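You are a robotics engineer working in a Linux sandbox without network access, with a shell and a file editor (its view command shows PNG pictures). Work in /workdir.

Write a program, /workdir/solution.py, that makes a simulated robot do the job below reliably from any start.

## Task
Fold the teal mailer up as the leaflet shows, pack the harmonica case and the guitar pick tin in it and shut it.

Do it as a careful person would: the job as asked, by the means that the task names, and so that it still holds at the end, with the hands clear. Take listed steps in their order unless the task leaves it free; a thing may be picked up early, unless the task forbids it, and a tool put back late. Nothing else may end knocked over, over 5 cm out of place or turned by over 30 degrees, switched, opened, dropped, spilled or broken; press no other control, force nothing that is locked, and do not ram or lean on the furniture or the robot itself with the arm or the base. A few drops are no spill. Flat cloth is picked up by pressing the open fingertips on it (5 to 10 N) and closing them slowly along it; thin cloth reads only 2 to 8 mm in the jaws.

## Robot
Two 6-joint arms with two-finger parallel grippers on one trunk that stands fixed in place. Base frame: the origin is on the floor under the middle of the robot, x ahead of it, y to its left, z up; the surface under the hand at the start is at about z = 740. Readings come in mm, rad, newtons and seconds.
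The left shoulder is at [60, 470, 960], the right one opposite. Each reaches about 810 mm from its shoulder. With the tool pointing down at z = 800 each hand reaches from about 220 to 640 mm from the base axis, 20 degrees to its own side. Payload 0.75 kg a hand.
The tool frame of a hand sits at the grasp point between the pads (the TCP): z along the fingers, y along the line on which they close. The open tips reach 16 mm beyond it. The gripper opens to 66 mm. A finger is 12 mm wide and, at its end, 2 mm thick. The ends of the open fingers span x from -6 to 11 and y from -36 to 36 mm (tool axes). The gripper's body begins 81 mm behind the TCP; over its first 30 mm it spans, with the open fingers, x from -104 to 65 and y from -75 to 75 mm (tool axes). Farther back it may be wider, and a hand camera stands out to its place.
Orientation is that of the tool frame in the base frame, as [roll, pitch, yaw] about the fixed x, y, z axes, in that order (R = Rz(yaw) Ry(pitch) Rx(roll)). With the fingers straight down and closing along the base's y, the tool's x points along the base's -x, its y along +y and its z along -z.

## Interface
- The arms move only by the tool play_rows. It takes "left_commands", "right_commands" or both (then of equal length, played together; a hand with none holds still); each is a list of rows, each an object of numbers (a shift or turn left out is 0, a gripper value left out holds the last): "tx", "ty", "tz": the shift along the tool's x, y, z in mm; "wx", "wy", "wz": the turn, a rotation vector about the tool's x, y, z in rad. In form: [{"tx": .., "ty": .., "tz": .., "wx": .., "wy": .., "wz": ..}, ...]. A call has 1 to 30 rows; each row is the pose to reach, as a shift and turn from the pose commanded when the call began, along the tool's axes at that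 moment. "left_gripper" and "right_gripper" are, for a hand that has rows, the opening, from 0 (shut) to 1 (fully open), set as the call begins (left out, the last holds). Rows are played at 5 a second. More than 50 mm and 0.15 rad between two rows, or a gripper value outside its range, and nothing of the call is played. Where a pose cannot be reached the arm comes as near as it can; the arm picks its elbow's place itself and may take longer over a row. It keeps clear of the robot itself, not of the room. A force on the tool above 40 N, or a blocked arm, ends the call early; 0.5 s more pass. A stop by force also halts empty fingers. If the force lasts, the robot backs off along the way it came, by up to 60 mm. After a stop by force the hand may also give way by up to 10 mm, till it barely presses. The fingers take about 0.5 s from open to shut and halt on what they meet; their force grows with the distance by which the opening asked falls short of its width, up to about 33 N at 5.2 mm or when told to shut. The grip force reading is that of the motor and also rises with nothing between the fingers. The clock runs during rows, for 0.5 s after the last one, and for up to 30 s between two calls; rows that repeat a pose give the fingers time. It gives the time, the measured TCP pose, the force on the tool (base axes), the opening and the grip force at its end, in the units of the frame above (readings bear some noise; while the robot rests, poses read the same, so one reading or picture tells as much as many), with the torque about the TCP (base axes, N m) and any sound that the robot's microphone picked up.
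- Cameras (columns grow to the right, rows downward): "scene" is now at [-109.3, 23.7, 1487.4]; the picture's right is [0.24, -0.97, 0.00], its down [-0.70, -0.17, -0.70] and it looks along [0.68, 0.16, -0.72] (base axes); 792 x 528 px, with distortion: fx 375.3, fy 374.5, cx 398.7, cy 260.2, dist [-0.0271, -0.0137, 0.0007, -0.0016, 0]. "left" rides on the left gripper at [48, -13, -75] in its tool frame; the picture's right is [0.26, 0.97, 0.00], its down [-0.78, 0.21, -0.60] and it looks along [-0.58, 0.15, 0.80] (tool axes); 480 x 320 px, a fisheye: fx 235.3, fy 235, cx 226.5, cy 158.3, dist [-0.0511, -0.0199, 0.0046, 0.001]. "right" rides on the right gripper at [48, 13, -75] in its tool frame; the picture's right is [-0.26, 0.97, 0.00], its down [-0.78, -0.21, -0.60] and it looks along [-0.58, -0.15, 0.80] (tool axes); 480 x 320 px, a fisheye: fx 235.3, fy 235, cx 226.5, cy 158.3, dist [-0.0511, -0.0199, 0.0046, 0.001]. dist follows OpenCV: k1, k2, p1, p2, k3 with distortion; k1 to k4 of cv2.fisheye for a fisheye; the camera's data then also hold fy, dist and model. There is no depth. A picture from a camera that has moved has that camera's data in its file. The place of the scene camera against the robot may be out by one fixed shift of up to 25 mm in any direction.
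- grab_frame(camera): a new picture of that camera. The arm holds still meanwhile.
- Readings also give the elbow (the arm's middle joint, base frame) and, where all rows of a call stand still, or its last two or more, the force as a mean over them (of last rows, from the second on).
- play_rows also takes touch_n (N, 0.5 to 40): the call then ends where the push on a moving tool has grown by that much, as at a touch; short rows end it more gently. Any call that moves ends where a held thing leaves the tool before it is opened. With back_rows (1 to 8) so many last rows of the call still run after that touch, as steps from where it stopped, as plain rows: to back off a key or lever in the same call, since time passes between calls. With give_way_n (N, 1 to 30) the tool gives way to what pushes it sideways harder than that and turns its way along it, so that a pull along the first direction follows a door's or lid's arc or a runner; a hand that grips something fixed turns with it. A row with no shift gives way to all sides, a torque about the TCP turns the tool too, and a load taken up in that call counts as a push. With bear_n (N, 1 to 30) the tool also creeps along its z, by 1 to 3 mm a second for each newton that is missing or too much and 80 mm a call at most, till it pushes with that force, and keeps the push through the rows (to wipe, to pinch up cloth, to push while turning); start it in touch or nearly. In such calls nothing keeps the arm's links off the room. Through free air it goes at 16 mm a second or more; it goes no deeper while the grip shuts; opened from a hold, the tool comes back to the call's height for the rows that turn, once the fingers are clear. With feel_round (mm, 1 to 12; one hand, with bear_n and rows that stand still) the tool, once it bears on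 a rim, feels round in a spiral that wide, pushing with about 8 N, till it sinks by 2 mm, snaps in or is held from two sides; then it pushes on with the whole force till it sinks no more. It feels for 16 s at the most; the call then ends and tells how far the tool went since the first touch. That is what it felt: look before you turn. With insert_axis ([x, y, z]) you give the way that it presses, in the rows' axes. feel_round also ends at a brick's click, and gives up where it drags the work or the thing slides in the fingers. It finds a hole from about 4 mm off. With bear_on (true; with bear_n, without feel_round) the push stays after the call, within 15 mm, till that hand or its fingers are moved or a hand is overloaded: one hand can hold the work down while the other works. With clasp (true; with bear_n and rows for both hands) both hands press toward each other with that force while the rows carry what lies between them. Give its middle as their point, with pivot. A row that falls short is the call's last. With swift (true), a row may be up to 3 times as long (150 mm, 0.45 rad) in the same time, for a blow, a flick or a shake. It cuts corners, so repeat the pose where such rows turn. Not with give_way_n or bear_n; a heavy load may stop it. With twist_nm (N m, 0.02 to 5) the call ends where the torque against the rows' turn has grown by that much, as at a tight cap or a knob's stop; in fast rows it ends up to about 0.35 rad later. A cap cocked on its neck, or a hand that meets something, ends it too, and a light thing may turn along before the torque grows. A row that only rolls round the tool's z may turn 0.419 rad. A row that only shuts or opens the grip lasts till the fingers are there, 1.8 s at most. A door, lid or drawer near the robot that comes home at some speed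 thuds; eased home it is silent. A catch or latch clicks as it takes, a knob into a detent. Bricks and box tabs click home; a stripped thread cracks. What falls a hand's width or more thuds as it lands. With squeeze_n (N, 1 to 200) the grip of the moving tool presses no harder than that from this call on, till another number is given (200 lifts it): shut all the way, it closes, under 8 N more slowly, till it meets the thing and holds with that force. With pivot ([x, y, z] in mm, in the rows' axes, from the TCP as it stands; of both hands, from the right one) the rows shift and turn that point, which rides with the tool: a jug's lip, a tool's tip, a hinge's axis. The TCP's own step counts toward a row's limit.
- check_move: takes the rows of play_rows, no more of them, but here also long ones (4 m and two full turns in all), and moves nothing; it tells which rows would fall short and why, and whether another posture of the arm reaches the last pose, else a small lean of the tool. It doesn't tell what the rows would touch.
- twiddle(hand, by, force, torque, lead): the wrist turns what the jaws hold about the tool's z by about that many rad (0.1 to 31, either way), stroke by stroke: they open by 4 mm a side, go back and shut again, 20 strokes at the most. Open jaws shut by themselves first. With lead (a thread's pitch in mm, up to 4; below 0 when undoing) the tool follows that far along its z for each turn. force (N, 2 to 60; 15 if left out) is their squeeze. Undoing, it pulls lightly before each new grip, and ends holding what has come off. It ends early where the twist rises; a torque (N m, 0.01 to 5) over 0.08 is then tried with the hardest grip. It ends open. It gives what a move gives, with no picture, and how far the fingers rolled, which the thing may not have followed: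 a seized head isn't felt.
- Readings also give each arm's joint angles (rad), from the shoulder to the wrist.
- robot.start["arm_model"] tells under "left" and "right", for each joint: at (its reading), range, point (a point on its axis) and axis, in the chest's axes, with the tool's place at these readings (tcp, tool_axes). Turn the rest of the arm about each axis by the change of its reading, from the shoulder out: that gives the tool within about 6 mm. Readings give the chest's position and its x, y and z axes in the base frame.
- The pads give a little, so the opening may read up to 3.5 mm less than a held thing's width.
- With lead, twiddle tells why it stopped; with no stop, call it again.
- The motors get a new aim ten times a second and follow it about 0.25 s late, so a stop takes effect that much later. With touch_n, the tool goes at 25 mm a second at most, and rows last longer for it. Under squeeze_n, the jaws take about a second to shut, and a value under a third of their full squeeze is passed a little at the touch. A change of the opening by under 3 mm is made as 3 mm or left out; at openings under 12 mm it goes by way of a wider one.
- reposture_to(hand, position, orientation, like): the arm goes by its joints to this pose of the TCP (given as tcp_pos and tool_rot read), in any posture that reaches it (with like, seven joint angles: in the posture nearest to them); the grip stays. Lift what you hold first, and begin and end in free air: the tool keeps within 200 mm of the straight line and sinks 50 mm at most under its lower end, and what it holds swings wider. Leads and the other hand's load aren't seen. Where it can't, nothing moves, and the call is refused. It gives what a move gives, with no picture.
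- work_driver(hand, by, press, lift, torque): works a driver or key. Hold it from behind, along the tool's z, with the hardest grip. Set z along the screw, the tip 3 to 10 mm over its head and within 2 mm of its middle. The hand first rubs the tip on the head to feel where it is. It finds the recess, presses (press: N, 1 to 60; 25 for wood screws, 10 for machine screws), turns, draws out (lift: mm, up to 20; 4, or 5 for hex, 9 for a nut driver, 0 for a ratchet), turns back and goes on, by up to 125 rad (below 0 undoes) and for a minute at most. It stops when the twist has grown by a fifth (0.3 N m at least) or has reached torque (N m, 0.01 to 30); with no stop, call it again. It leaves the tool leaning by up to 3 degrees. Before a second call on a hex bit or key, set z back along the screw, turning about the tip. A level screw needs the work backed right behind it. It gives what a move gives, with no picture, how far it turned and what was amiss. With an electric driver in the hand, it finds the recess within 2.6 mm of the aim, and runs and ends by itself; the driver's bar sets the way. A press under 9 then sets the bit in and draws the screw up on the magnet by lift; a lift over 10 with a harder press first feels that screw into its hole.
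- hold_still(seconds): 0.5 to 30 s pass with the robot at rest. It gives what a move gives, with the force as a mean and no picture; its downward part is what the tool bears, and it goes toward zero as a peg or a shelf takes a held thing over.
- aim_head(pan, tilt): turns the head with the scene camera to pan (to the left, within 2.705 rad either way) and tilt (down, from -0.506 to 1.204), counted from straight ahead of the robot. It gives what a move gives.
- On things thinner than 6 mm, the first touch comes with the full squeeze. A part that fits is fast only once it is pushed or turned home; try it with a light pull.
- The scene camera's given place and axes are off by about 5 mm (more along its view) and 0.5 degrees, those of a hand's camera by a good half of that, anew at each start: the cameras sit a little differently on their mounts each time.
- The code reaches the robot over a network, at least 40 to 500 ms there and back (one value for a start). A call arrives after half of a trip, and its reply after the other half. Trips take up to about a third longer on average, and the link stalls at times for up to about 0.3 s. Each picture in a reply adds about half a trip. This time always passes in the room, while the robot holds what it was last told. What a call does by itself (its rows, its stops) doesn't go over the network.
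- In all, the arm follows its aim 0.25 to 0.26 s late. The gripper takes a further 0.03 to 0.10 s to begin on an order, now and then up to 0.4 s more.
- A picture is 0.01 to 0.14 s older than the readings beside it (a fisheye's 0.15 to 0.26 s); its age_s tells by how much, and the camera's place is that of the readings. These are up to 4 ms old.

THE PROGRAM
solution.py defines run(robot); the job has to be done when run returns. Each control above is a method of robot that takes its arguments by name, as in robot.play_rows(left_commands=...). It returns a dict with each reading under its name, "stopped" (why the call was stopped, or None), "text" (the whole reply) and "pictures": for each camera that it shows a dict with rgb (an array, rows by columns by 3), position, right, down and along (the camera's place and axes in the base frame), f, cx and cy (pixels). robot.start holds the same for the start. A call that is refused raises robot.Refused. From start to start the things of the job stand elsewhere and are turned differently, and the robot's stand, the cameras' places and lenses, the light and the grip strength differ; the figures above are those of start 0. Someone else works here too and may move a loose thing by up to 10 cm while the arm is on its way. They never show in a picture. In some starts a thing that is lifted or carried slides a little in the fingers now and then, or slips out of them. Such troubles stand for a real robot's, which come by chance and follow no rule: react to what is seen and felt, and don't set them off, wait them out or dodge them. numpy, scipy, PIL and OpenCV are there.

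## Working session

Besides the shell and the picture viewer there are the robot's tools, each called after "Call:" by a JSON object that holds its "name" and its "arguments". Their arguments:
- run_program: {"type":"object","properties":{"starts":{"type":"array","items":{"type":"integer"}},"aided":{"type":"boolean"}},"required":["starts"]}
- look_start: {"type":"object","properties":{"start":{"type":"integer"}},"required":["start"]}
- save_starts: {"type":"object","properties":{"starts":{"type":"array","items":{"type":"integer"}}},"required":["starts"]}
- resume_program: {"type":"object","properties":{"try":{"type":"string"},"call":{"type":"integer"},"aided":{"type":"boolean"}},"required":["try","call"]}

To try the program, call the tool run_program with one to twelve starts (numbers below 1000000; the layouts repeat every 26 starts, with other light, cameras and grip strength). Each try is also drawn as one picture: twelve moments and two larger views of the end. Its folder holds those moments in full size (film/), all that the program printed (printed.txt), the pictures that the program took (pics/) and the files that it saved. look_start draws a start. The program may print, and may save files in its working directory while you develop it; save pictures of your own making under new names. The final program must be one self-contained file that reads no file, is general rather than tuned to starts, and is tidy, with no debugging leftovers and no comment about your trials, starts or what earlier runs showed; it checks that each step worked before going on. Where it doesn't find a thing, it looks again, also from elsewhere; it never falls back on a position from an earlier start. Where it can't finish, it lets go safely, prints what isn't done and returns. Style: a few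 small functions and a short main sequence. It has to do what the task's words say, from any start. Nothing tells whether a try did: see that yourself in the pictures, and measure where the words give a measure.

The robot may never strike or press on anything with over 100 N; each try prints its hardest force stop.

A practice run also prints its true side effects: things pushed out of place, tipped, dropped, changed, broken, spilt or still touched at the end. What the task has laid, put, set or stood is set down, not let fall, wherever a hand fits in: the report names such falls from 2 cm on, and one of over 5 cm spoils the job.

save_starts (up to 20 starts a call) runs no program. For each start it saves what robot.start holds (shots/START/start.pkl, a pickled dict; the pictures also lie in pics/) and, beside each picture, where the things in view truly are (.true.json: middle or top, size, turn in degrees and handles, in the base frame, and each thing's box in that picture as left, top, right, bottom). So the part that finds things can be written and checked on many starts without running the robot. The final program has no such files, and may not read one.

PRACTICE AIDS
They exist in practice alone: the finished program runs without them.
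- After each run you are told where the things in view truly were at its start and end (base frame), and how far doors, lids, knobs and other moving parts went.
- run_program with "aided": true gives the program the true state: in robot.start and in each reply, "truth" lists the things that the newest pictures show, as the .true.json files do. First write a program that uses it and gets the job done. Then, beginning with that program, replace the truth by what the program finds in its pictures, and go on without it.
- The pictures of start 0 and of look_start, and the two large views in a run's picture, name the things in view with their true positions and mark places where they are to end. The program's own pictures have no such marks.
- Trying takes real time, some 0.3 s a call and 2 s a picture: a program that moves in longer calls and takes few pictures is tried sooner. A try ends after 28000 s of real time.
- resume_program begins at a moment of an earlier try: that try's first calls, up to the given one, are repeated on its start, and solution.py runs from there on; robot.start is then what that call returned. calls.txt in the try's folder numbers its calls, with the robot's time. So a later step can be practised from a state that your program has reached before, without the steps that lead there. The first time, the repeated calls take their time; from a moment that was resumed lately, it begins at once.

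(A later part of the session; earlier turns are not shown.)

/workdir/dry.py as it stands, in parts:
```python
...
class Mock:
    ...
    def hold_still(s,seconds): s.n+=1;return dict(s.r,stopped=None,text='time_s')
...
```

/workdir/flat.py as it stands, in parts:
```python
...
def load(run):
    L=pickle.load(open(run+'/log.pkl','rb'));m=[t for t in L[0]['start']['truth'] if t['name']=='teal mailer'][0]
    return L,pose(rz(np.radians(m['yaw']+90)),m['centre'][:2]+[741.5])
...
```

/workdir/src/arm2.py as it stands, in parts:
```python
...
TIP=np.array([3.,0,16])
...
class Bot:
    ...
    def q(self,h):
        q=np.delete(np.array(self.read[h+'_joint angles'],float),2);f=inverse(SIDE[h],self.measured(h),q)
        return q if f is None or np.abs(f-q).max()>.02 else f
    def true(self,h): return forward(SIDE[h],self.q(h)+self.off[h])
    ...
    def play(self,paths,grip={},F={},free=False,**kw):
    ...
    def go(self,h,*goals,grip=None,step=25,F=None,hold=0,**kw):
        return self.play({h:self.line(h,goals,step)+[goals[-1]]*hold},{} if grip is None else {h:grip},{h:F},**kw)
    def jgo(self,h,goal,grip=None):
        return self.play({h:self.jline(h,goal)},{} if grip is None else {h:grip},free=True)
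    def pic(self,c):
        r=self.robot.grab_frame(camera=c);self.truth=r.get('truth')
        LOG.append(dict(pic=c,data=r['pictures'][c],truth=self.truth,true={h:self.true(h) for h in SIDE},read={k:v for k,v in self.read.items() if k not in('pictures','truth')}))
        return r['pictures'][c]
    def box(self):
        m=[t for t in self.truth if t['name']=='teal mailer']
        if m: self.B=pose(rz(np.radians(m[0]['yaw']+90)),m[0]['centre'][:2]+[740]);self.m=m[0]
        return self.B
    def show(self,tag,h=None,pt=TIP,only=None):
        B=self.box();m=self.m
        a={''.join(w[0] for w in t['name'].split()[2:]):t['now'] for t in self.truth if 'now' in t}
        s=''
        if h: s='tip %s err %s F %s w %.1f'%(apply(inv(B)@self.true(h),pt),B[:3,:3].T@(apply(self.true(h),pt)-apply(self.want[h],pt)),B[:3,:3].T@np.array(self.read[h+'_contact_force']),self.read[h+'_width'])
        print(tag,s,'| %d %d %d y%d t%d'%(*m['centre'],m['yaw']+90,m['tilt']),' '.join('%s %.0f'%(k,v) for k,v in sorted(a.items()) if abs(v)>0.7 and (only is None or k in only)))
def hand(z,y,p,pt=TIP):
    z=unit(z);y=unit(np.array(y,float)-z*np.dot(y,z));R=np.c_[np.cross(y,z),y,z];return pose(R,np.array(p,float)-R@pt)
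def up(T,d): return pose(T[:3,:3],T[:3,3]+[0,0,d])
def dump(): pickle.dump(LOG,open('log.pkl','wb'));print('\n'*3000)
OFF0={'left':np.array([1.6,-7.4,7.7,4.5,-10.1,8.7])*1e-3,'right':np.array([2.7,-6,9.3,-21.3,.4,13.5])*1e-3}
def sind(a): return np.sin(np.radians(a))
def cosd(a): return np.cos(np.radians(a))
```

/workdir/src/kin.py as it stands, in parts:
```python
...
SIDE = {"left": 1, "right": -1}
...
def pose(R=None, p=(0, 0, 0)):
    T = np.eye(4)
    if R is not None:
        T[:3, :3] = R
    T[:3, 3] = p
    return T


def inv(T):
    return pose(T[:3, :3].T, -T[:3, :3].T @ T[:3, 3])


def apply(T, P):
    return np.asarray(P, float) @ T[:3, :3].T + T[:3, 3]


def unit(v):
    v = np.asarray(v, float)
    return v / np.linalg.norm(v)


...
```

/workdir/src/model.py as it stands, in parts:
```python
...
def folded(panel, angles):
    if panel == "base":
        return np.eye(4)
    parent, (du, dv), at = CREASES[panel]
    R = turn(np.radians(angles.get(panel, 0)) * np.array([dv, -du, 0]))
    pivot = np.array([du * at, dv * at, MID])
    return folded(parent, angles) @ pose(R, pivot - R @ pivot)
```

Call:
{"name": "run_program", "arguments": {"starts": [0], "aided": true}}

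```text
start 0: the program ran to its end; ended at 78 s after 33 calls; force stops 0; side effects: parcel is still touched; picture: runs/017_start0/film.png
truly, at the start (base frame, mm): teal mailer middle [358.0, 16.0, 741.0], turned -89.0 degrees; harmonica case middle [367.0, 301.0, 751.0], turned -97.0 degrees; teal mailer inside top [362.0, 16.0, 743.0], turned -89.0 degrees; guitar pick tin middle [395.0, -320.0, 749.0], turned -50.0 degrees; teal mailer right inner wall middle [362.0, -176.0, 741.0], turned to 0.0 degrees (shut 90.0, open 0.0); teal mailer right wall top middle [361.0, -141.0, 741.0], turned to 0.0 degrees (shut 90.0, open 0.0); teal mailer left wall top middle [355.0, 173.0, 741.0], turned to 0.0 degrees (shut 90.0, open 0.0); teal mailer left outer wall middle [356.0, 137.0, 741.0], turned to -0.0 degrees (shut 90.0, open 0.0); teal mailer left front ear middle [271.0, 123.0, 741.0], turned to -0.0 degrees (shut 90.0, open 0.0); teal mailer left inner wall middle [354.0, 208.0, 741.0], turned to 0.0 degrees (shut 90.0, open 0.0); teal mailer right outer wall middle [361.0, -105.0, 741.0], turned to -0.0 degrees (shut 90.0, open 0.0); teal mailer right back ear middle [445.0, -91.0, 741.0], turned to 0.0 degrees (shut 90.0, open 0.0); teal mailer left back ear middle [441.0, 127.0, 741.0], turned to 0.0 degrees (shut 90.0, open 0.0); teal mailer right front ear middle [275.0, -94.0, 741.0], turned to -0.0 degrees (shut 90.0, open 0.0); teal mailer front wall middle [272.0, 14.0, 741.0], turned to 0.0 degrees (shut 90.0, open 0.0); teal mailer back wall middle [445.0, 18.0, 741.0], turned to -0.0 degrees (shut 90.0, open 0.0)
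truly, at the end (base frame, mm): teal mailer middle [359.0, 17.0, 741.0], turned -89.0 degrees; harmonica case middle [367.0, 301.0, 751.0], turned -97.0 degrees; teal mailer inside top [363.0, 17.0, 743.0], turned -89.0 degrees; guitar pick tin middle [395.0, -320.0, 749.0], turned -50.0 degrees; teal mailer right outer wall middle [361.0, -104.0, 742.0], turned to 0.0 degrees (shut 90.0, open 0.0); teal mailer front wall middle [273.0, 16.0, 742.0], turned to 0.0 degrees (shut 90.0, open 0.0); teal mailer back wall middle [446.0, 18.0, 741.0], turned to -0.0 degrees (shut 90.0, open 0.0); teal mailer right front ear middle [276.0, -93.0, 742.0], turned to 0.0 degrees (shut 90.0, open 0.0); teal mailer right back ear middle [446.0, -90.0, 742.0], turned to 0.0 degrees (shut 90.0, open 0.0); teal mailer right wall top middle [361.0, -140.0, 742.0], turned to -0.0 degrees (shut 90.0, open 0.0); teal mailer left back ear middle [442.0, 127.0, 742.0], turned to 0.0 degrees (shut 90.0, open 0.0); teal mailer left outer wall middle [357.0, 138.0, 742.0], turned to 0.0 degrees (shut 90.0, open 0.0); teal mailer left wall top middle [356.0, 174.0, 742.0], turned to -0.0 degrees (shut 90.0, open 0.0); teal mailer right inner wall middle [362.0, -175.0, 742.0], turned to -0.0 degrees (shut 90.0, open 0.0); teal mailer left inner wall middle [356.0, 209.0, 742.0], turned to -0.0 degrees (shut 90.0, open 0.0); teal mailer left front ear middle [272.0, 124.0, 742.0], turned to 0.0 degrees (shut 90.0, open 0.0)
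truly, parts that move: teal mailer right inner wall turns from 90 (shut) to 0 (open) degrees: 0 at the start, 0 to 0 on the way, -0 at the end; teal mailer right wall top turns from 90 (shut) to 0 (open) degrees: 0 at the start, 0 to 0 on the way, -0 at the end; teal mailer left wall top turns from 90 (shut) to 0 (open) degrees: 0 at the start, 0 to 0 on the way, -0 at the end; teal mailer left outer wall turns from 90 (shut) to 0 (open) degrees: -0 at the start, -0 to -0 on the way, 0 at the end; teal mailer left front ear turns from 90 (shut) to 0 (open) degrees: -0 at the start, -0 to -0 on the way, 0 at the end; teal mailer left inner wall turns from 90 (shut) to 0 (open) degrees: 0 at the start, 0 to 0 on the way, -0 at the end; teal mailer right outer wall turns from 90 (shut) to 0 (open) degrees: -0 at the start, -0 to -0 on the way, 0 at the end; teal mailer right back ear turns from 90 (shut) to 0 (open) degrees: 0 at the start, 0 to 0 on the way, 0 at the end
```

```bash
cd /workdir; ./last 6
```

```text
/workdir/runs/017_start0
wing low tip [184.3 133.    2.2] err [ 1.3 -1.7  2.2] F [-2.3  1.8  1.1] w 65.9 | 359 17 741 y1 t0 
   in tip [182.7 132.1   1.6] err [-0.3 -0.1  1.6] F [1.3 4.2 0.5] w 65.9 | 359 17 741 y1 t0 
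   up tip [170.  102.9  36.8] err [-13.  -13.9  -3. ] F [-6.7  4.5  1. ] w 65.9 | 359 17 741 y1 t0 
   off  | 359 17 741 y1 t0 
 under tip [188.8 133.9   3. ] err [ 5.8  8.9 -0. ] F [-5.8  4.8  5. ] w 65.9 | 359 17 741 y1 t0 
 under tip [181.7 100.2  20.8] err [-1.3  0.2 -1.2] F [-4.9  1.   2.4] w 65.9 | 359 17 741 y1 t0 
 top 30 tip [161.8  88.5  59.1] err [-1.4  0.5 -2.2] F [-3.4  0.5  2.1] w 65.9 | 359 17 741 y1 t0 
   rel  | 359 17 741 y1 t0 
 top 60 tip [110.9  87.7  92.3] err [-1.5 -0.3 -3.2] F [ 4.9 -1.6 -3.1] w 65.9 | 359 17 741 y1 t0 
   rel  | 359 17 741 y1 t0 
 top 90 tip [ 57.3  87.7 106.3] err [-0.2 -0.3 -1.2] F [ 3.9 -2.5 -1.6] w 65.9 | 359 17 741 y1 t0 
   rel  | 359 17 741 y1 t0 
 top 100 tip [ 38.8  87.6 104.5] err [-0.3 -0.4 -2. ] F [ 3.7 -3.  -1.6] w 65.9 | 359 17 741 y1 t0 
   rel  | 359 17 741 y1 t0 
 top 110 tip [ 20.3  87.4 100.7] err [-0.7 -0.6 -1.6] F [ 3.2 -3.1 -2.5] w 65.9 | 359 17 741 y1 t0 
   rel  | 359 17 741 y1 t0 
 top 120 tip [ 3.7 87.9 94.5] err [-0.3 -0.1 -0.5] F [ 2.7 -3.2 -2. ] w 65.9 | 359 17 741 y1 t0 
   rel  | 359 17 741 y1 t0 
end  | 359 17 741 y1 t0 
```

View /workdir/v/a.png

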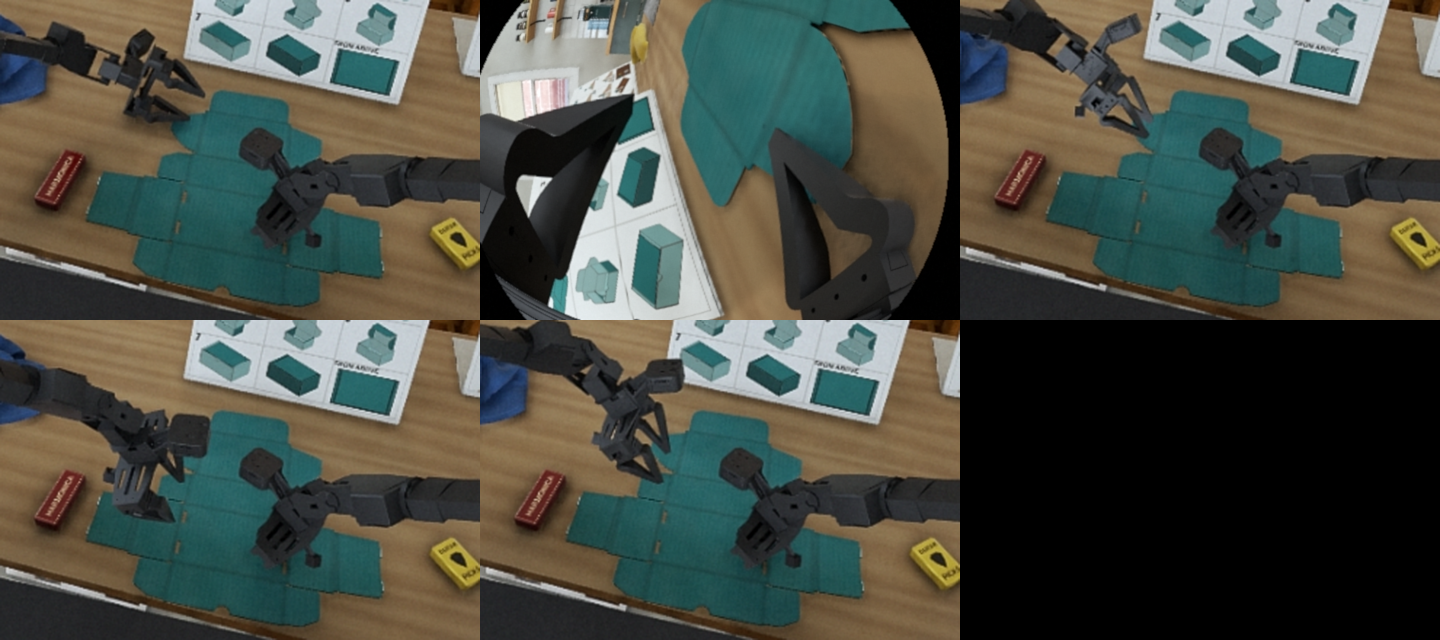

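```bash
cd /workdir; cat > exp/e9.py <<'EOF'
def test(b,h,crease,key,p,n,angle,N,tilt,down,rows=3,first=False):
    B=b.box();n=unit([n[0],n[1],0]);A=np.array([3,33.,16]);Z=np.array([0,0,1.])
    z=-sind(tilt)*n-cosd(tilt)*Z
    def T(out,hgt,a=0): return B@hand(z,cosd(tilt)*n-sind(tilt)*Z,apply(folded(crease,{crease:a}),np.r_[p,hgt]+out*n),A)
    if first: b.go(h,up(b.want[h],max(0,800-b.want[h][2,3])),F=[0,0,0]);b.jgo(h,T(4,45),grip=1)
    b.go(h,T(3,10),free=True);b.go(h,T(3,0),step=4,F=[0,0,-down],hold=1)
    tip=lambda:apply(inv(B)@b.true(h),A)
    ang=lambda:([t['now'] for t in b.truth if t['name']=='teal mailer '+key]+[-99])[0]
    t0=tip();a0=ang()
    push=lambda a:B[:3,:3]@folded(crease,{crease:a})[:3,:3]@(-N*n)
    b.go(h,T(0,0),F=push(0)+[0,0,-down/2],hold=1);t1=tip()
    al=angle*(np.arange(1,rows+1)/rows)
    b.play({h:[T(0,.5,a) for a in al]},F={h:[push(a) for a in al]});a1=ang();t2=tip()
    b.truth=b.robot.hold_still(seconds=3)['truth'];a2=ang()
    b.go(h,T(12,.5,angle),F=[0,0,0])
    print(key,'N',N,'tilt',tilt,'down',down,t0,t1,t2,'ang %.1f > %.1f > %.1f > %.1f'%(a0,a1,a2,ang()),b.m['centre'][:2],b.m['yaw'])
def run(robot):
  try:
    b=Bot(robot,OFF0);B=b.box();R=B[:3,:3]
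    H=lambda z:B@hand([0.15,0.35,-0.9],[-0.85,0.53,0],[20,-45,z])
    b.jgo('right',H(40),grip=0)
    b.go('right',H(3),step=8)
    b.go('right',H(3),F=[0,0,-24],hold=3)
    for crease,key,p in (('left back ear','left back ear',(80,134)),('left wing','left lid wing',(183,132.2))):
        first=True
        for N,tilt,down in ((4,10,0),(4,10,3),(4,3,3),(4,20,3),(2.5,10,3),(6,10,3),(4,30,3),(4,10,3)):
            if 'wing' in key and tilt<5: continue
            test(b,'left',crease,key,p,(0,1),16,N,tilt,down,first=first);first=False
            if 'wing' in key and not any('left lid wing' in t['name'] for t in b.truth): b.pic('left')
        b.pic('left')
  finally: dump()
EOF
sed -i "s/b.go(h,T(12,.5,angle),F=\[0,0,0\])/b.go(h,T(12,.5,angle),F=[0,0,0])/" exp/e9.py; sed -i "s/    if first: b.go(h,up(b.want\[h\],max(0,800-b.want\[h\]\[2,3\])),F=\[0,0,0\]);b.jgo(h,T(4,45),grip=1)/&;b.pic(h)/" exp/e9.py; ./dr exp/e9.py
```

```text
   [call 5] {'r table': -10.62} r[ 0.9  0.8  1.6  0.3  0.5 -0.4]
   [call 23] {'hands': 31.25} l[0.8 0.8 1.3 0.  1.  0.7]
   [call 24] {'hands': 29.48} l[0.8 0.8 1.3 0.  1.  0.7]
   [call 41] {'hands': 33.92} l[0.7 0.8 1.4 0.2 0.8 0.6]
   [call 42] {'hands': 34.39} l[0.7 0.7 1.4 0.2 0.9 0.6]
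ok 110 calls 224 rows
```

Call:
{"name": "run_program", "arguments": {"starts": [0], "aided": true}}

```text
start 0: the program crashed; ended at 125 s after 76 calls; force stops 1, the hardest at 40 N; side effects: none; picture: runs/018_start0/film.png
truly, at the start (base frame, mm): teal mailer middle [358.0, 16.0, 741.0], turned -89.0 degrees; harmonica case middle [367.0, 301.0, 751.0], turned -97.0 degrees; teal mailer inside top [362.0, 16.0, 743.0], turned -89.0 degrees; guitar pick tin middle [395.0, -320.0, 749.0], turned -50.0 degrees; teal mailer right inner wall middle [362.0, -176.0, 741.0], turned to 0.0 degrees (shut 90.0, open 0.0); teal mailer right wall top middle [361.0, -141.0, 741.0], turned to 0.0 degrees (shut 90.0, open 0.0); teal mailer left wall top middle [355.0, 173.0, 741.0], turned to 0.0 degrees (shut 90.0, open 0.0); teal mailer left outer wall middle [356.0, 137.0, 741.0], turned to -0.0 degrees (shut 90.0, open 0.0); teal mailer left front ear middle [271.0, 123.0, 741.0], turned to -0.0 degrees (shut 90.0, open 0.0); teal mailer left inner wall middle [354.0, 208.0, 741.0], turned to 0.0 degrees (shut 90.0, open 0.0); teal mailer right outer wall middle [361.0, -105.0, 741.0], turned to -0.0 degrees (shut 90.0, open 0.0); teal mailer right back ear middle [445.0, -91.0, 741.0], turned to 0.0 degrees (shut 90.0, open 0.0); teal mailer left back ear middle [441.0, 127.0, 741.0], turned to 0.0 degrees (shut 90.0, open 0.0); teal mailer right front ear middle [275.0, -94.0, 741.0], turned to -0.0 degrees (shut 90.0, open 0.0); teal mailer front wall middle [272.0, 14.0, 741.0], turned to 0.0 degrees (shut 90.0, open 0.0); teal mailer back wall middle [445.0, 18.0, 741.0], turned to -0.0 degrees (shut 90.0, open 0.0)
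truly, at the end (base frame, mm): teal mailer middle [359.0, 18.0, 742.0], turned -90.0 degrees; harmonica case middle [367.0, 301.0, 751.0], turned -97.0 degrees; teal mailer inside top [363.0, 18.0, 743.0], turned -90.0 degrees; guitar pick tin middle [395.0, -320.0, 749.0], turned -50.0 degrees; teal mailer left lid wing middle [531.0, 119.0, 742.0], turned to 0.7 degrees (shut 90.0, open 0.0); teal mailer right outer wall middle [360.0, -103.0, 742.0], turned to 0.0 degrees (shut 90.0, open 0.0); teal mailer back wall middle [446.0, 18.0, 742.0], turned to 0.0 degrees (shut 90.0, open 0.0); teal mailer right back ear middle [445.0, -91.0, 742.0], turned to 0.0 degrees (shut 90.0, open 0.0); teal mailer left back ear middle [444.0, 127.0, 742.0], turned to 0.0 degrees (shut 90.0, open 0.0); teal mailer right wall top middle [360.0, -139.0, 742.0], turned to -0.0 degrees (shut 90.0, open 0.0); teal mailer lid middle [531.0, 18.0, 742.0], turned to -0.0 degrees (shut 90.0, open 0.0); teal mailer front wall middle [273.0, 18.0, 742.0], turned to 0.0 degrees (shut 90.0, open 0.0); teal mailer right front ear middle [275.0, -91.0, 742.0], turned to 0.0 degrees (shut 90.0, open 0.0); teal mailer tuck flap middle [612.0, 19.0, 742.0], turned to 0.0 degrees (shut 90.0, open 0.0); teal mailer right inner wall middle [360.0, -174.0, 742.0], turned to -0.0 degrees (shut 90.0, open 0.0); teal mailer right lid wing middle [531.0, -83.0, 742.0], turned to 0.0 degrees (shut 90.0, open 0.0)
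truly, parts that move: teal mailer right inner wall turns from 90 (shut) to 0 (open) degrees: 0 at the start, 0 to 0 on the way, -0 at the end; teal mailer right wall top turns from 90 (shut) to 0 (open) degrees: 0 at the start, 0 to 0 on the way, -0 at the end; teal mailer left wall top turns from 90 (shut) to 0 (open) degrees: 0 at the start, 0 to 0 on the way, -0 at the end; teal mailer left outer wall turns from 90 (shut) to 0 (open) degrees: -0 at the start, -0 to -0 on the way, 0 at the end; teal mailer left front ear turns from 90 (shut) to 0 (open) degrees: -0 at the start, -0 to -0 on the way, 0 at the end; teal mailer left inner wall turns from 90 (shut) to 0 (open) degrees: 0 at the start, 0 to 0 on the way, 0 at the end; teal mailer right outer wall turns from 90 (shut) to 0 (open) degrees: -0 at the start, -0 to -0 on the way, 0 at the end; teal mailer right back ear turns from 90 (shut) to 0 (open) degrees: 0 at the start, 0 to 0 on the way, 0 at the end








































































































































































































































































































































































































































































































































































































































































































































































































































































































































































































































































































































































































































































































































































































































































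





































































































































Traceback (most recent call last):
  File "solution.py", line 267, in run
    test(b,'left',crease,key,p,(0,1),16,N,tilt,down,first=first);first=False
    ~~~~^^^^^^^^^^^^^^^^^^^^^^^^^^^^^^^^^^^^^^^^^^^^^^^^^^^^^^^^
  File "solution.py", line 252, in test
    b.play({h:[T(0,.5,a) for a in al]},F={h:[push(a) for a in al]});a1=ang();t2=tip()
    ~~~~~~^^^^^^^^^^^^^^^^^^^^^^^^^^^^^^^^^^^^^^^^^^^^^^^^^^^^^^^^^
  File "solution.py", line 176, in play
    if r['stopped']: raise RuntimeError(r['stopped'])
                     ^^^^^^^^^^^^^^^^^^^^^^^^^^^^^^^^
RuntimeError: stopped in row 3 (right hand): the force on the tool passed its limit at 40 N (the readings are from after the stop); the commanded pose is now the measured one
```

```bash
cd /workdir; ./last 3
```

```text
/workdir/runs/018_start0
left back ear N 4 tilt 10 down 0 [ 79.3 138.1   0.9] [ 79.6 134.9   0.9] [ 79.6 133.8  10.6] ang 0.0 > 11.4 > 11.6 > 0.0 [359.0, 17.0] -89.0
left back ear N 4 tilt 10 down 3 [ 79.  139.7   1. ] [ 80.3 136.    0.6] [ 80.3 133.8  10.6] ang 0.0 > 11.4 > 11.5 > 0.0 [359.0, 17.0] -89.0
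left back ear N 4 tilt 3 down 3 [ 79.2 137.9   0.4] [ 79.6 134.9   0.5] [ 79.4 133.9  11.6] ang 0.0 > 12.5 > 13.3 > 0.1 [359.0, 17.0] -89.0
left back ear N 4 tilt 20 down 3 [ 77.7 138.5   1.2] [ 78.8 135.1   1.2] [ 78.7 133.5  11.8] ang 0.1 > 12.3 > 12.4 > 0.0 [359.0, 17.0] -89.0
left back ear N 2.5 tilt 10 down 3 [ 79.1 136.9   1. ] [ 79.8 134.8   0.9] [ 79.8 133.7  12.3] ang 0.0 > 13.0 > 13.4 > 0.1 [359.0, 17.0] -89.0
left back ear N 6 tilt 10 down 3 [ 78.3 138.8   0.8] [ 78.3 134.6   0.8] [ 78.5 133.5  10.1] ang 0.1 > 10.8 > 10.9 > 0.1 [359.0, 17.0] -89.0
left back ear N 4 tilt 30 down 3 [ 78.8 139.    1.9] [ 80.6 134.9   1.5] [ 80.6 133.   12.4] ang 0.1 > 12.4 > 12.7 > 0.0 [359.0, 17.0] -89.0
left back ear N 4 tilt 10 down 3 [ 80.6 137.1   0.9] [ 81.  134.5   0.7] [ 80.7 133.   13.3] ang 0.0 > 14.6 > 14.6 > 0.0 [359.0, 17.0] -89.0
left lid wing N 4 tilt 10 down 0 [182.7 137.8   1.3] [182.4 131.3   1.1] [182.2 130.2  14.7] ang 0.0 > 9.5 > 10.1 > -0.1 [359.0, 17.0] -89.0
left lid wing N 4 tilt 10 down 3 [185.3 131.8   1.4] [184.3 131.    1.2] [182.9 130.1  14.6] ang -0.1 > 8.5 > 8.4 > -0.1 [360.0, 17.0] -89.0
Traceback (most recent call last):
  File "solution.py", line 267, in run
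    test(b,'left',crease,key,p,(0,1),16,N,tilt,down,first=first);first=False
    ~~~~^^^^^^^^^^^^^^^^^^^^^^^^^^^^^^^^^^^^^^^^^^^^^^^^^^^^^^^^
  File "solution.py", line 252, in test
    b.play({h:[T(0,.5,a) for a in al]},F={h:[push(a) for a in al]});a1=ang();t2=tip()
    ~~~~~~^^^^^^^^^^^^^^^^^^^^^^^^^^^^^^^^^^^^^^^^^^^^^^^^^^^^^^^^^
  File "solution.py", line 176, in play
    if r['stopped']: raise RuntimeError(r['stopped'])
                     ^^^^^^^^^^^^^^^^^^^^^^^^^^^^^^^^
RuntimeError: stopped in row 3 (right hand): the force on the tool passed its limit at 40 N (the readings are from after the stop); the commanded pose is now the measured one
```

```bash
cd /workdir; python3 - <<'EOF'
import pickle,numpy as np
L=pickle.load(open('runs/018_start0/log.pkl','rb'))
print([(round(e['read']['time_s']),e['read']['right_contact_force'][2],e['read']['right_tcp_pos'][2]) for e in L if 'moved' in e][:70:3])
print(L[-2]['read']['right_contact_force'],L[-1]['read']['right_contact_force'])
EOF
cat > exp/lib.py <<'EOF'
Z=np.array([0,0,1.])
def hold(b,h,u,v,z=(.15,.35,-.9),F=16,yaw=32):
    s=SIDE[h];B=b.box();H=lambda k:B@hand([z[0],-s*z[1],z[2]],[-cosd(yaw),-s*sind(yaw),0] if s<0 else [cosd(yaw),sind(yaw),0],[u,s*v,k])
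    b.jgo(h,H(45),grip=0);b.go(h,H(12),free=True);b.go(h,H(3),step=5)
    b.go(h,H(3),F=[0,0,-F],hold=3)
def release(b,h,d=60):
    b.go(h,b.want[h],F=[0,0,0],hold=1);b.go(h,up(b.want[h],d),free=True)
def flick(b,h,panel,p,n,path,N=4,tilt=12,carry=lambda a:np.eye(3),finger=1,tag='',off=True,lift=45,base={}):
    B=b.box();n=unit([n[0],n[1],0]);A=np.array([3,33.*finger,16])
    def T(out,hgt,a={}):
        R=carry(a);return B@hand(R@(-sind(tilt)*n-cosd(tilt)*Z),R@(cosd(tilt)*n-sind(tilt)*Z)*finger,apply(folded(panel,a),np.r_[p,hgt]+out*n),A)
    b.jgo(h,T(4,lift),grip=1)
    b.go(h,T(4,10),free=True);b.go(h,T(4,0),step=4,F=[0,0,-3],hold=1);b.show(tag+' low',h,A)
    push=lambda a:B[:3,:3]@folded(panel,a)[:3,:3]@(-N*n)
    b.go(h,T(0,0),F=push({})+[0,0,-1.5],hold=1);b.show('   in',h,A)
    b.play({h:[T(0,.5,a) for a in path]},F={h:[push(a) for a in path]});b.show('   up',h,A)
    if off: b.go(h,T(15,.5,path[-1]),F=[0,0,0]);b.show('   off')
EOF
python3 - <<'EOF'
s=open('/workdir/exp/e8.py').read()
a=s.index("    H=lambda");e=s.index("    A=np.array")
s=s[:a]+"""    hold(b,'right',20,45)
    flick(b,'left','left wing',(183,132.2),(0,1),[{'back':.7*t,'lid':.3*t,'left wing':min(27,9+2*t)} for t in (2,6,12,19,26,33,40)],N=3,carry=lambda a:folded('lid',a)[:3,:3],tag='wing');b.pic('left');b.show('')
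"""+s[e:]
open('/workdir/exp/e8.py','w').write(s)
EOF
./dr exp/e8.py
```

```text
[(6, 1.5, 796.1), (10, 33.1, 760.6), (16, 27.2, 760.6), (24, 31.5, 760.6), (27, 30.7, 760.6), (35, 32.6, 760.6), (39, 33.8, 760.6), (47, 25.2, 760.6), (54, 32.0, 760.6), (58, 32.7, 760.6), (65, 32.1, 760.6), (70, 36.1, 760.6), (77, 28.4, 760.6), (85, 32.8, 760.6), (89, 29.4, 760.6), (97, 31.1, 760.6), (102, 28.3, 760.6), (110, 33.4, 760.6), (113, 33.4, 760.6), (121, 32.7, 760.6), (125, 0.7, 761.7)]
[0.2, -2.4, 36.4] [-0.8, -1.0, 0.7]
   [call 6] {'r table': -0.12} r[ 0.9  0.8  1.6  0.3  0.5 -0.4]
   [call 11] {'l jump': -0.42} l[ 0.8  0.5  1.7 -1.   0.4  1.6]
   [call 14] {'l jump': -0.54} l[ 0.3  0.9  1.3  1.2  1.  -0.4]
ok 34 calls 264 rows
```

Call:
{"name": "run_program", "arguments": {"starts": [0], "aided": true}}

```text
start 0: the program ran to its end; ended at 79 s after 34 calls; force stops 0; side effects: parcel is still touched; picture: runs/019_start0/film.png
truly, at the start (base frame, mm): teal mailer middle [358.0, 16.0, 741.0], turned -89.0 degrees; harmonica case middle [367.0, 301.0, 751.0], turned -97.0 degrees; teal mailer inside top [362.0, 16.0, 743.0], turned -89.0 degrees; guitar pick tin middle [395.0, -320.0, 749.0], turned -50.0 degrees; teal mailer right inner wall middle [362.0, -176.0, 741.0], turned to 0.0 degrees (shut 90.0, open 0.0); teal mailer right wall top middle [361.0, -141.0, 741.0], turned to 0.0 degrees (shut 90.0, open 0.0); teal mailer left wall top middle [355.0, 173.0, 741.0], turned to 0.0 degrees (shut 90.0, open 0.0); teal mailer left outer wall middle [356.0, 137.0, 741.0], turned to -0.0 degrees (shut 90.0, open 0.0); teal mailer left front ear middle [271.0, 123.0, 741.0], turned to -0.0 degrees (shut 90.0, open 0.0); teal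 mailer left inner wall middle [354.0, 208.0, 741.0], turned to 0.0 degrees (shut 90.0, open 0.0); teal mailer right outer wall middle [361.0, -105.0, 741.0], turned to -0.0 degrees (shut 90.0, open 0.0); teal mailer right back ear middle [445.0, -91.0, 741.0], turned to 0.0 degrees (shut 90.0, open 0.0); teal mailer left back ear middle [441.0, 127.0, 741.0], turned to 0.0 degrees (shut 90.0, open 0.0); teal mailer right front ear middle [275.0, -94.0, 741.0], turned to -0.0 degrees (shut 90.0, open 0.0); teal mailer front wall middle [272.0, 14.0, 741.0], turned to 0.0 degrees (shut 90.0, open 0.0); teal mailer back wall middle [445.0, 18.0, 741.0], turned to -0.0 degrees (shut 90.0, open 0.0)
truly, at the end (base frame, mm): teal mailer middle [361.0, 18.0, 741.0], turned -89.0 degrees; harmonica case middle [367.0, 301.0, 751.0], turned -97.0 degrees; teal mailer inside top [365.0, 18.0, 743.0], turned -89.0 degrees; guitar pick tin middle [395.0, -320.0, 749.0], turned -50.0 degrees; teal mailer right outer wall middle [362.0, -103.0, 741.0], turned to 0.0 degrees (shut 90.0, open 0.0); teal mailer back wall middle [447.0, 20.0, 741.0], turned to 0.0 degrees (shut 90.0, open 0.0); teal mailer right back ear middle [447.0, -89.0, 742.0], turned to 0.0 degrees (shut 90.0, open 0.0); teal mailer right wall top middle [363.0, -138.0, 742.0], turned to -0.0 degrees (shut 90.0, open 0.0); teal mailer front wall middle [274.0, 17.0, 742.0], turned to 0.0 degrees (shut 90.0, open 0.0); teal mailer right front ear middle [277.0, -92.0, 742.0], turned to 0.0 degrees (shut 90.0, open 0.0); teal mailer left back ear middle [444.0, 128.0, 742.0], turned to 0.0 degrees (shut 90.0, open 0.0); teal mailer left outer wall middle [359.0, 139.0, 741.0], turned to -0.0 degrees (shut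 90.0, open 0.0); teal mailer left wall top middle [358.0, 175.0, 741.0], turned to 0.0 degrees (shut 90.0, open 0.0); teal mailer right inner wall middle [363.0, -174.0, 742.0], turned to -0.0 degrees (shut 90.0, open 0.0); teal mailer left inner wall middle [358.0, 210.0, 741.0], turned to -0.0 degrees (shut 90.0, open 0.0); teal mailer lid middle [532.0, 21.0, 741.0], turned to -0.0 degrees (shut 90.0, open 0.0)
truly, parts that move: teal mailer right inner wall turns from 90 (shut) to 0 (open) degrees: 0 at the start, 0 to 0 on the way, -0 at the end; teal mailer right wall top turns from 90 (shut) to 0 (open) degrees: 0 at the start, 0 to 0 on the way, -0 at the end; teal mailer left wall top turns from 90 (shut) to 0 (open) degrees: 0 at the start, 0 to 0 on the way, 0 at the end; teal mailer left outer wall turns from 90 (shut) to 0 (open) degrees: -0 at the start, -0 to -0 on the way, -0 at the end; teal mailer left front ear turns from 90 (shut) to 0 (open) degrees: -0 at the start, -0 to -0 on the way, 0 at the end; teal mailer left inner wall turns from 90 (shut) to 0 (open) degrees: 0 at the start, 0 to 0 on the way, -0 at the end; teal mailer right outer wall turns from 90 (shut) to 0 (open) degrees: -0 at the start, -0 to -0 on the way, 0 at the end; teal mailer right back ear turns from 90 (shut) to 0 (open) degrees: 0 at the start, 0 to 0 on the way, 0 at the end
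```

```bash
cd /workdir; ./last 6
```

```text
/workdir/runs/019_start0
wing low tip [182.  136.8   1.3] err [-1.   0.6  1.3] F [-5.   3.2 14.6] w 65.9 | 360 18 741 y1 t0 
   in tip [181.5 133.5   1.4] err [-1.5  1.3  1.4] F [-5.3  6.1  3.3] w 65.9 | 360 18 741 y1 t0 
   up tip [138.2 118.4  90.4] err [-6.6 -8.2 -1.2] F [ 2.  -3.9 -2.2] w 65.9 | 360 18 741 y1 t0 
   off  | 360 18 741 y1 t0 
  | 360 18 741 y1 t0 
 under tip [189.6 134.9   2.9] err [ 6.6  9.9 -0.1] F [-4.1  4.9  4.4] w 65.9 | 360 18 741 y1 t0 
 under tip [180.9  98.9  18.9] err [-2.1 -1.1 -3.1] F [-4.1  1.4  2.9] w 65.9 | 360 18 741 y1 t0 
 top 30 tip [161.8  87.6  58.8] err [-1.3 -0.4 -2.5] F [-3.9  1.1  2.4] w 65.9 | 360 18 741 y1 t0 
   rel  | 360 18 741 y1 t0 
 top 60 tip [110.4  87.2  93.1] err [-1.9 -0.8 -2.4] F [ 5.3 -2.4 -1.7] w 65.9 | 360 18 741 y1 t0 
   rel  | 360 18 741 y1 t0 
 top 90 tip [ 55.8  87.7 106.5] err [-0.7 -0.3 -1. ] F [ 3.8 -3.7 -1.9] w 65.9 | 361 18 741 y1 t0 
   rel  | 361 18 741 y1 t0 
 top 100 tip [ 37.2  87.4 105.3] err [-0.8 -0.6 -1.2] F [ 3.2 -2.9 -1.9] w 65.9 | 361 18 741 y1 t0 
   rel  | 361 18 741 y1 t0 
 top 110 tip [ 18.7  87.1 100.2] err [-1.3 -0.9 -2.1] F [ 2.9 -3.7 -1.8] w 65.9 | 361 18 741 y1 t0 
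   rel  | 361 18 741 y1 t0 
 top 120 tip [ 2.1 87.3 94.3] err [-0.9 -0.7 -0.7] F [ 3.6 -3.7 -1.4] w 65.9 | 361 18 741 y1 t0 
   rel  | 361 18 741 y1 t0 
end  | 361 18 741 y1 t0 
```

View /workdir/v/a.png

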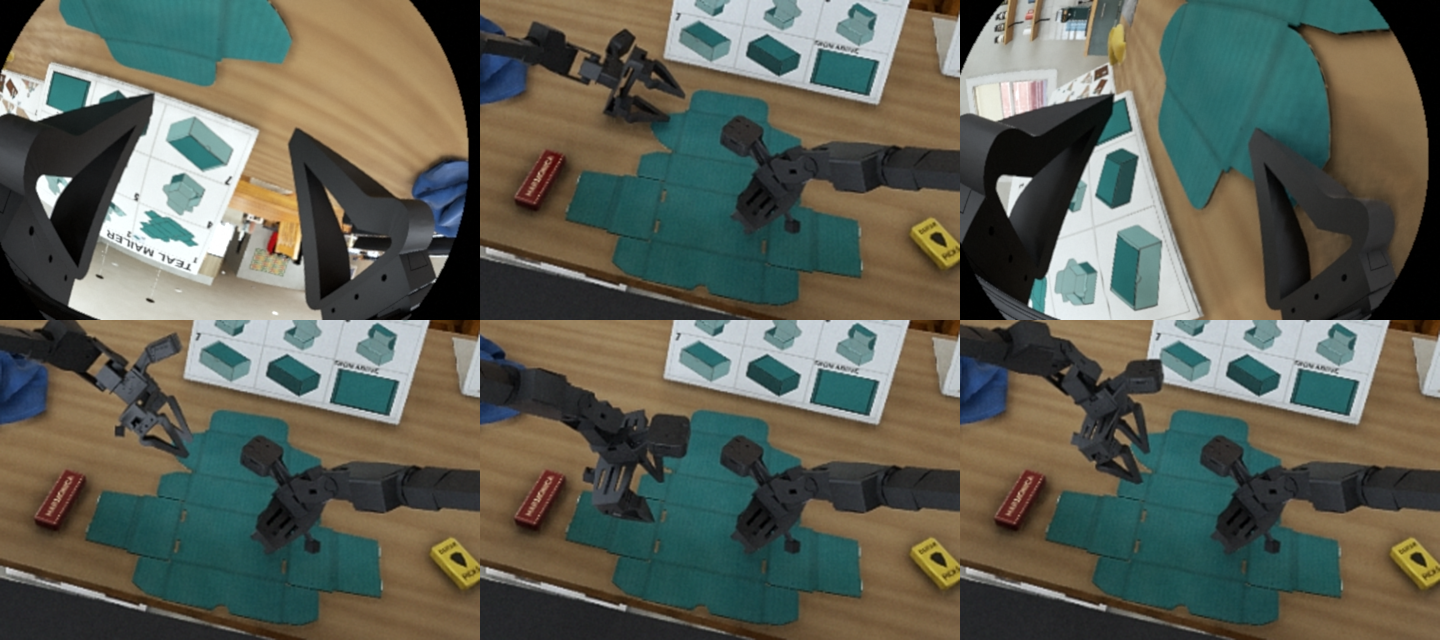

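```bash
cd /workdir; cat > exp/e10.py <<'EOF'
def run(robot):
  try:
    b=Bot(robot,OFF0);B=b.box();R=B[:3,:3];h='left';A=np.array([3,33,16.])
    hold(b,'right',20,45)
    for N,tilt,mode in ((3,15,'up'),(5,15,'up'),(4,25,'arc')):
        flick(b,h,'left wing',(183,132.2),(0,1),[{'left wing':5}],N=N,tilt=tilt,off=False,tag=str((N,tilt,mode)));b.pic('left');B=b.box()
        T0=b.want[h]
        for k in range(1,9):
            d=[0,-.25*k*k,6*k] if mode=='up' else [0,55*(cosd(5+7*k)-1),55*sind(5+7*k)-4.8]
            b.go(h,pose(T0[:3,:3],T0[:3,3]+R@d),step=10);b.show('    %d'%k,h,A)
            if abs(apply(inv(B)@b.true(h),A)[0]-183)>7: break
        b.go(h,pose(T0[:3,:3],b.want[h][:3,3]+R@[0,20,5]),F=[0,0,0]);b.show('  off')
        if [t['now'] for t in b.truth if 'left lid wing' in t['name']][0]>5: break
  finally: dump()
EOF
./dr exp/e10.py
```

```text
   [call 6] {'r table': -0.12} r[ 0.9  0.8  1.6  0.3  0.5 -0.4]
  File "/workdir/dry.py", line 46, in <module>
    m=Mock(int(sys.argv[1]) if len(sys.argv)>1 else 0);g['run'](m);print('ok',m.n,'calls',m.rows,'rows')
  File "<string>", line 255, in run
IndexError: list index out of range
```

Call:
{"name": "run_program", "arguments": {"starts": [0], "aided": true}}

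```text
start 0: the program ran to its end; ended at 35 s after 28 calls; force stops 0; side effects: parcel is still touched; picture: runs/020_start0/film.png
truly, at the start (base frame, mm): teal mailer middle [358.0, 16.0, 741.0], turned -89.0 degrees; harmonica case middle [367.0, 301.0, 751.0], turned -97.0 degrees; teal mailer inside top [362.0, 16.0, 743.0], turned -89.0 degrees; guitar pick tin middle [395.0, -320.0, 749.0], turned -50.0 degrees; teal mailer right inner wall middle [362.0, -176.0, 741.0], turned to 0.0 degrees (shut 90.0, open 0.0); teal mailer right wall top middle [361.0, -141.0, 741.0], turned to 0.0 degrees (shut 90.0, open 0.0); teal mailer left wall top middle [355.0, 173.0, 741.0], turned to 0.0 degrees (shut 90.0, open 0.0); teal mailer left outer wall middle [356.0, 137.0, 741.0], turned to -0.0 degrees (shut 90.0, open 0.0); teal mailer left front ear middle [271.0, 123.0, 741.0], turned to -0.0 degrees (shut 90.0, open 0.0); teal mailer left inner wall middle [354.0, 208.0, 741.0], turned to 0.0 degrees (shut 90.0, open 0.0); teal mailer right outer wall middle [361.0, -105.0, 741.0], turned to -0.0 degrees (shut 90.0, open 0.0); teal mailer right back ear middle [445.0, -91.0, 741.0], turned to 0.0 degrees (shut 90.0, open 0.0); teal mailer left back ear middle [441.0, 127.0, 741.0], turned to 0.0 degrees (shut 90.0, open 0.0); teal mailer right front ear middle [275.0, -94.0, 741.0], turned to -0.0 degrees (shut 90.0, open 0.0); teal mailer front wall middle [272.0, 14.0, 741.0], turned to 0.0 degrees (shut 90.0, open 0.0); teal mailer back wall middle [445.0, 18.0, 741.0], turned to -0.0 degrees (shut 90.0, open 0.0)
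truly, at the end (base frame, mm): teal mailer middle [361.0, 18.0, 741.0], turned -90.0 degrees; harmonica case middle [367.0, 301.0, 751.0], turned -97.0 degrees; teal mailer inside top [365.0, 18.0, 743.0], turned -90.0 degrees; guitar pick tin middle [395.0, -320.0, 749.0], turned -50.0 degrees; teal mailer left lid wing middle [532.0, 119.0, 750.0], turned to 19.9 degrees (shut 90.0, open 0.0); teal mailer right outer wall middle [362.0, -103.0, 742.0], turned to 0.0 degrees (shut 90.0, open 0.0); teal mailer back wall middle [448.0, 19.0, 741.0], turned to -0.0 degrees (shut 90.0, open 0.0); teal mailer right back ear middle [447.0, -90.0, 742.0], turned to 0.0 degrees (shut 90.0, open 0.0); teal mailer right wall top middle [362.0, -139.0, 742.0], turned to -0.0 degrees (shut 90.0, open 0.0); teal mailer front wall middle [275.0, 18.0, 742.0], turned to 0.0 degrees (shut 90.0, open 0.0); teal mailer left back ear middle [445.0, 128.0, 742.0], turned to 0.0 degrees (shut 90.0, open 0.0); teal mailer right front ear middle [277.0, -91.0, 742.0], turned to 0.0 degrees (shut 90.0, open 0.0); teal mailer lid middle [533.0, 19.0, 742.0], turned to 0.0 degrees (shut 90.0, open 0.0); teal mailer right inner wall middle [362.0, -174.0, 742.0], turned to -0.0 degrees (shut 90.0, open 0.0); teal mailer tuck flap middle [614.0, 20.0, 742.0], turned to 0.0 degrees (shut 90.0, open 0.0); teal mailer right lid wing middle [533.0, -82.0, 742.0], turned to 0.0 degrees (shut 90.0, open 0.0)
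truly, parts that move: teal mailer right inner wall turns from 90 (shut) to 0 (open) degrees: 0 at the start, 0 to 0 on the way, -0 at the end; teal mailer right wall top turns from 90 (shut) to 0 (open) degrees: 0 at the start, 0 to 0 on the way, -0 at the end; teal mailer left wall top turns from 90 (shut) to 0 (open) degrees: 0 at the start, 0 to 0 on the way, 0 at the end; teal mailer left outer wall turns from 90 (shut) to 0 (open) degrees: -0 at the start, -0 to -0 on the way, 0 at the end; teal mailer left front ear turns from 90 (shut) to 0 (open) degrees: -0 at the start, -0 to -0 on the way, 0 at the end; teal mailer left inner wall turns from 90 (shut) to 0 (open) degrees: 0 at the start, 0 to 0 on the way, 0 at the end; teal mailer right outer wall turns from 90 (shut) to 0 (open) degrees: -0 at the start, -0 to -0 on the way, 0 at the end; teal mailer right back ear turns from 90 (shut) to 0 (open) degrees: 0 at the start, 0 to 0 on the way, 0 at the end
```

```bash
cd /workdir; ./last 3 | cut -c1-150
```

```text
/workdir/runs/020_start0
(3, 15, 'up') low tip [182.9 136.5   1.4] err [-0.1  0.3  1.4] F [-0.6  0.8 13.8] w 65.9 | 360 18 741 y1 t0 
   in tip [182.9 136.    1.5] err [-0.1  3.8  1.5] F [-3.3  6.6  6.6] w 65.9 | 360 18 741 y1 t0 
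   up tip [181.9 132.1   4.4] err [-1.1  0.  -0.9] F [-1.3  4.6 -1.8] w 65.9 | 360 18 741 y1 t0 llw 3
    1 tip [179.5 129.6   7.6] err [-3.5 -2.3 -3.7] F [ 1.5 -0.5 -2.9] w 65.9 | 360 18 741 y1 t0 llw 1
    2 tip [171.7 116.2  15.2] err [-11.3 -14.9  -2.1] F [ 1.7 -0.8 -2.6] w 65.9 | 360 18 741 y1 t0 llw 1
  off  | 360 18 741 y1 t0 llw 1
(5, 15, 'up') low tip [183.5 134.8   1.5] err [ 0.5 -1.4  1.5] F [-2.7  2.3  8. ] w 65.9 | 360 18 741 y1 t0 llw 1
   in tip [183.5 131.9   1.3] err [ 0.5 -0.3  1.3] F [-3.4  7.9  4.9] w 65.9 | 360 18 741 y1 t0 llw 1
   up tip [182.8 131.2   4.3] err [ 0.8 -0.9 -1. ] F [ 5.4  1.9 -2.5] w 65.9 | 361 18 741 y1 t0 llw 3
    1 tip [181.7 130.9   9.1] err [-0.3 -0.9 -2.2] F [ 1.1  4.4 -3.4] w 65.9 | 361 18 741 y1 t0 bw 1 llw 6
    2 tip [181.8 129.5  16.2] err [-0.2 -1.6 -1.1] F [ 5.8  1.2 -3.6] w 65.9 | 361 18 741 y1 t0 bw 2 llw 12
    3 tip [181.  129.3  20.9] err [-1.  -0.6 -2.4] F [ 2.4  3.  -2.9] w 65.9 | 361 18 741 y1 t0 bw 3 l 1 llw 14
    4 tip [178.3 130.9  26. ] err [-1.5 -0.4 -3.3] F [ 2.1  4.3 -3.4] w 65.9 | 361 18 741 y0 t0 bw 3 l 2 llw 18
    5 tip [178.2 126.6  33.5] err [-1.6 -2.4 -1.8] F [ 2.9  2.9 -2.6] w 65.9 | 361 18 741 y0 t0 bw 2 l 2 llw 29
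    6 tip [172.3 115.5  40.1] err [ -7.5 -10.8  -1.2] F [ 2.1  1.8 -2.4] w 65.9 | 361 18 741 y0 t0 l 2 llw 47
  off  | 361 18 741 y0 t0 llw 20
```

```bash
cd /workdir; cat > exp/lib.py <<'EOF'
Z=np.array([0,0,1.])
def relax(b,h):
    b.want[h]=b.true(h);b.at[h]=b.q(h)+b.off[h];return b.want[h]
def shift(T,d): return pose(T[:3,:3],T[:3,3]+d)
def hold(b,h,u,v,z=(.15,.35,-.9),F=18,yaw=32):
    s=SIDE[h];B=b.box();H=lambda k:B@hand([z[0],-s*z[1],z[2]],[-cosd(yaw),-s*sind(yaw),0] if s<0 else [cosd(yaw),sind(yaw),0],[u,s*v,k])
    b.jgo(h,H(45),grip=0);b.go(h,H(12),free=True);b.go(h,H(2),step=5)
    b.go(h,relax(b,h),F=[0,0,-F],hold=2)
def release(b,h,d=60):
    b.go(h,b.want[h],F=[0,0,0],hold=1);b.go(h,up(b.want[h],d),free=True)
def flick(b,h,panel,p,n,path,N=6,tilt=15,carry=lambda a:np.eye(3),finger=1,tag='',off=True,lift=45,other=None):
    B=b.box();n=unit([n[0],n[1],0]);A=np.array([3,33.*finger,16]);e=np.zeros(3)
    def T(out,hgt,a={}):
        R=carry(a);return B@hand(R@(-sind(tilt)*n-cosd(tilt)*Z),R@(cosd(tilt)*n-sind(tilt)*Z)*finger,apply(folded(panel,a),np.r_[p,hgt]+out*n)+e,A)
    b.jgo(h,T(4,lift),grip=1)
    b.go(h,T(4,10),free=True);b.go(h,T(4,-.7),step=4);b.show(tag+' low',h,A)
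    e=apply(inv(B)@relax(b,h),A)-np.r_[p,0];e-=n*(e@n)
    push=lambda a:B[:3,:3]@folded(panel,a)[:3,:3]@(-N*n)
    b.go(h,T(0,0),F=push({})+[0,0,-1],hold=2);b.show('   in',h,A)
    e=apply(inv(B)@relax(b,h),A)-np.r_[p,0]
    P={h:[T(0,0,a) for a in path]};F={h:[push(a) for a in path]}
    b.play(P,F=F);b.show('   up',h,A)
    if off: b.go(h,T(15,.5,path[-1]),F=[0,0,0]);b.show('   off')
EOF
cat > exp/e11.py <<'EOF'
def run(robot):
  try:
    b=Bot(robot,OFF0);h='left'
    hold(b,'right',20,45)
    flick(b,h,'left wing',(183,132.2),(0,1),[{'left wing':t,'back':2*(t>5)} for t in (4,10,17,25,33,40)],N=5.5,tag='wing');b.pic(h);b.show('')
    if [t['now'] for t in b.truth+[dict(name='left lid wing',now=20)] if 'left lid wing' in t['name']][0]<6: return
    A=np.array([3,33,16.]);B=b.box()
    def W(v,z,t,th=0,s=0,u=183,pt=A,a=None):
        M=folded('left wing',a or {'back':th})
        return B@M@hand([-sind(t)*sind(s),-sind(t)*cosd(s),-cosd(t)],[cosd(t)*sind(s),cosd(t)*cosd(s),-sind(t)],[u,v,z],pt)
    b.go(h,W(145,25,52),free=True);b.go(h,W(140,4,52),step=8,free=True);b.go(h,W(120,4,52),step=8);b.show(' under',h,A)
    b.go(h,W(112,16,60),W(98,22,70),step=6);b.show(' under',h,A);b.pic('scene')
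    G=lambda th:W(np.interp(th,[10,30],[98,90]),np.interp(th,[10,40],[0,-2]),np.interp(th,[10,30,85],[72,80,90]),th,np.interp(th,[20,85],[0,55]),np.interp(th,[20,70],[183,170]))
    at=10
    for top in (30,60,85):
        b.go(h,*[G(a) for a in np.arange(at,top+1,5)]);b.show(' top %d'%top,h,A);at=top
    b.pic('scene')
    P=lambda bk,l,w:W(98,1.5,90,0,55,168,TIP,{'back':bk,'lid':l,'left wing':w})
    b.go(h,*[P(100,0,0)]*5,grip=0,step=8,squeeze_n=20);b.show(' pinch',h);b.pic('scene')
    for a in ((105,-10,-10),(110,-25,-20),(114,-45,-25),(87,-18,0)):
        b.go(h,P(*a),step=6);b.show(str(a),h)
        if a[0]==114: b.pic('scene')
    b.go(h,*[b.want[h]]*4,grip=.6);b.show(' open',h);b.pic('scene');b.show('')
    b.go(h,b.want[h]@pose(None,[0,0,-70]));b.pic('scene');b.show('end')
  finally: dump()
EOF
./dr exp/e11.py
```

```text
   [call 6] {'r table': -4.11} r[ 0.9  0.8  1.6  0.3  0.5 -0.4]
ok 33 calls 125 rows
```

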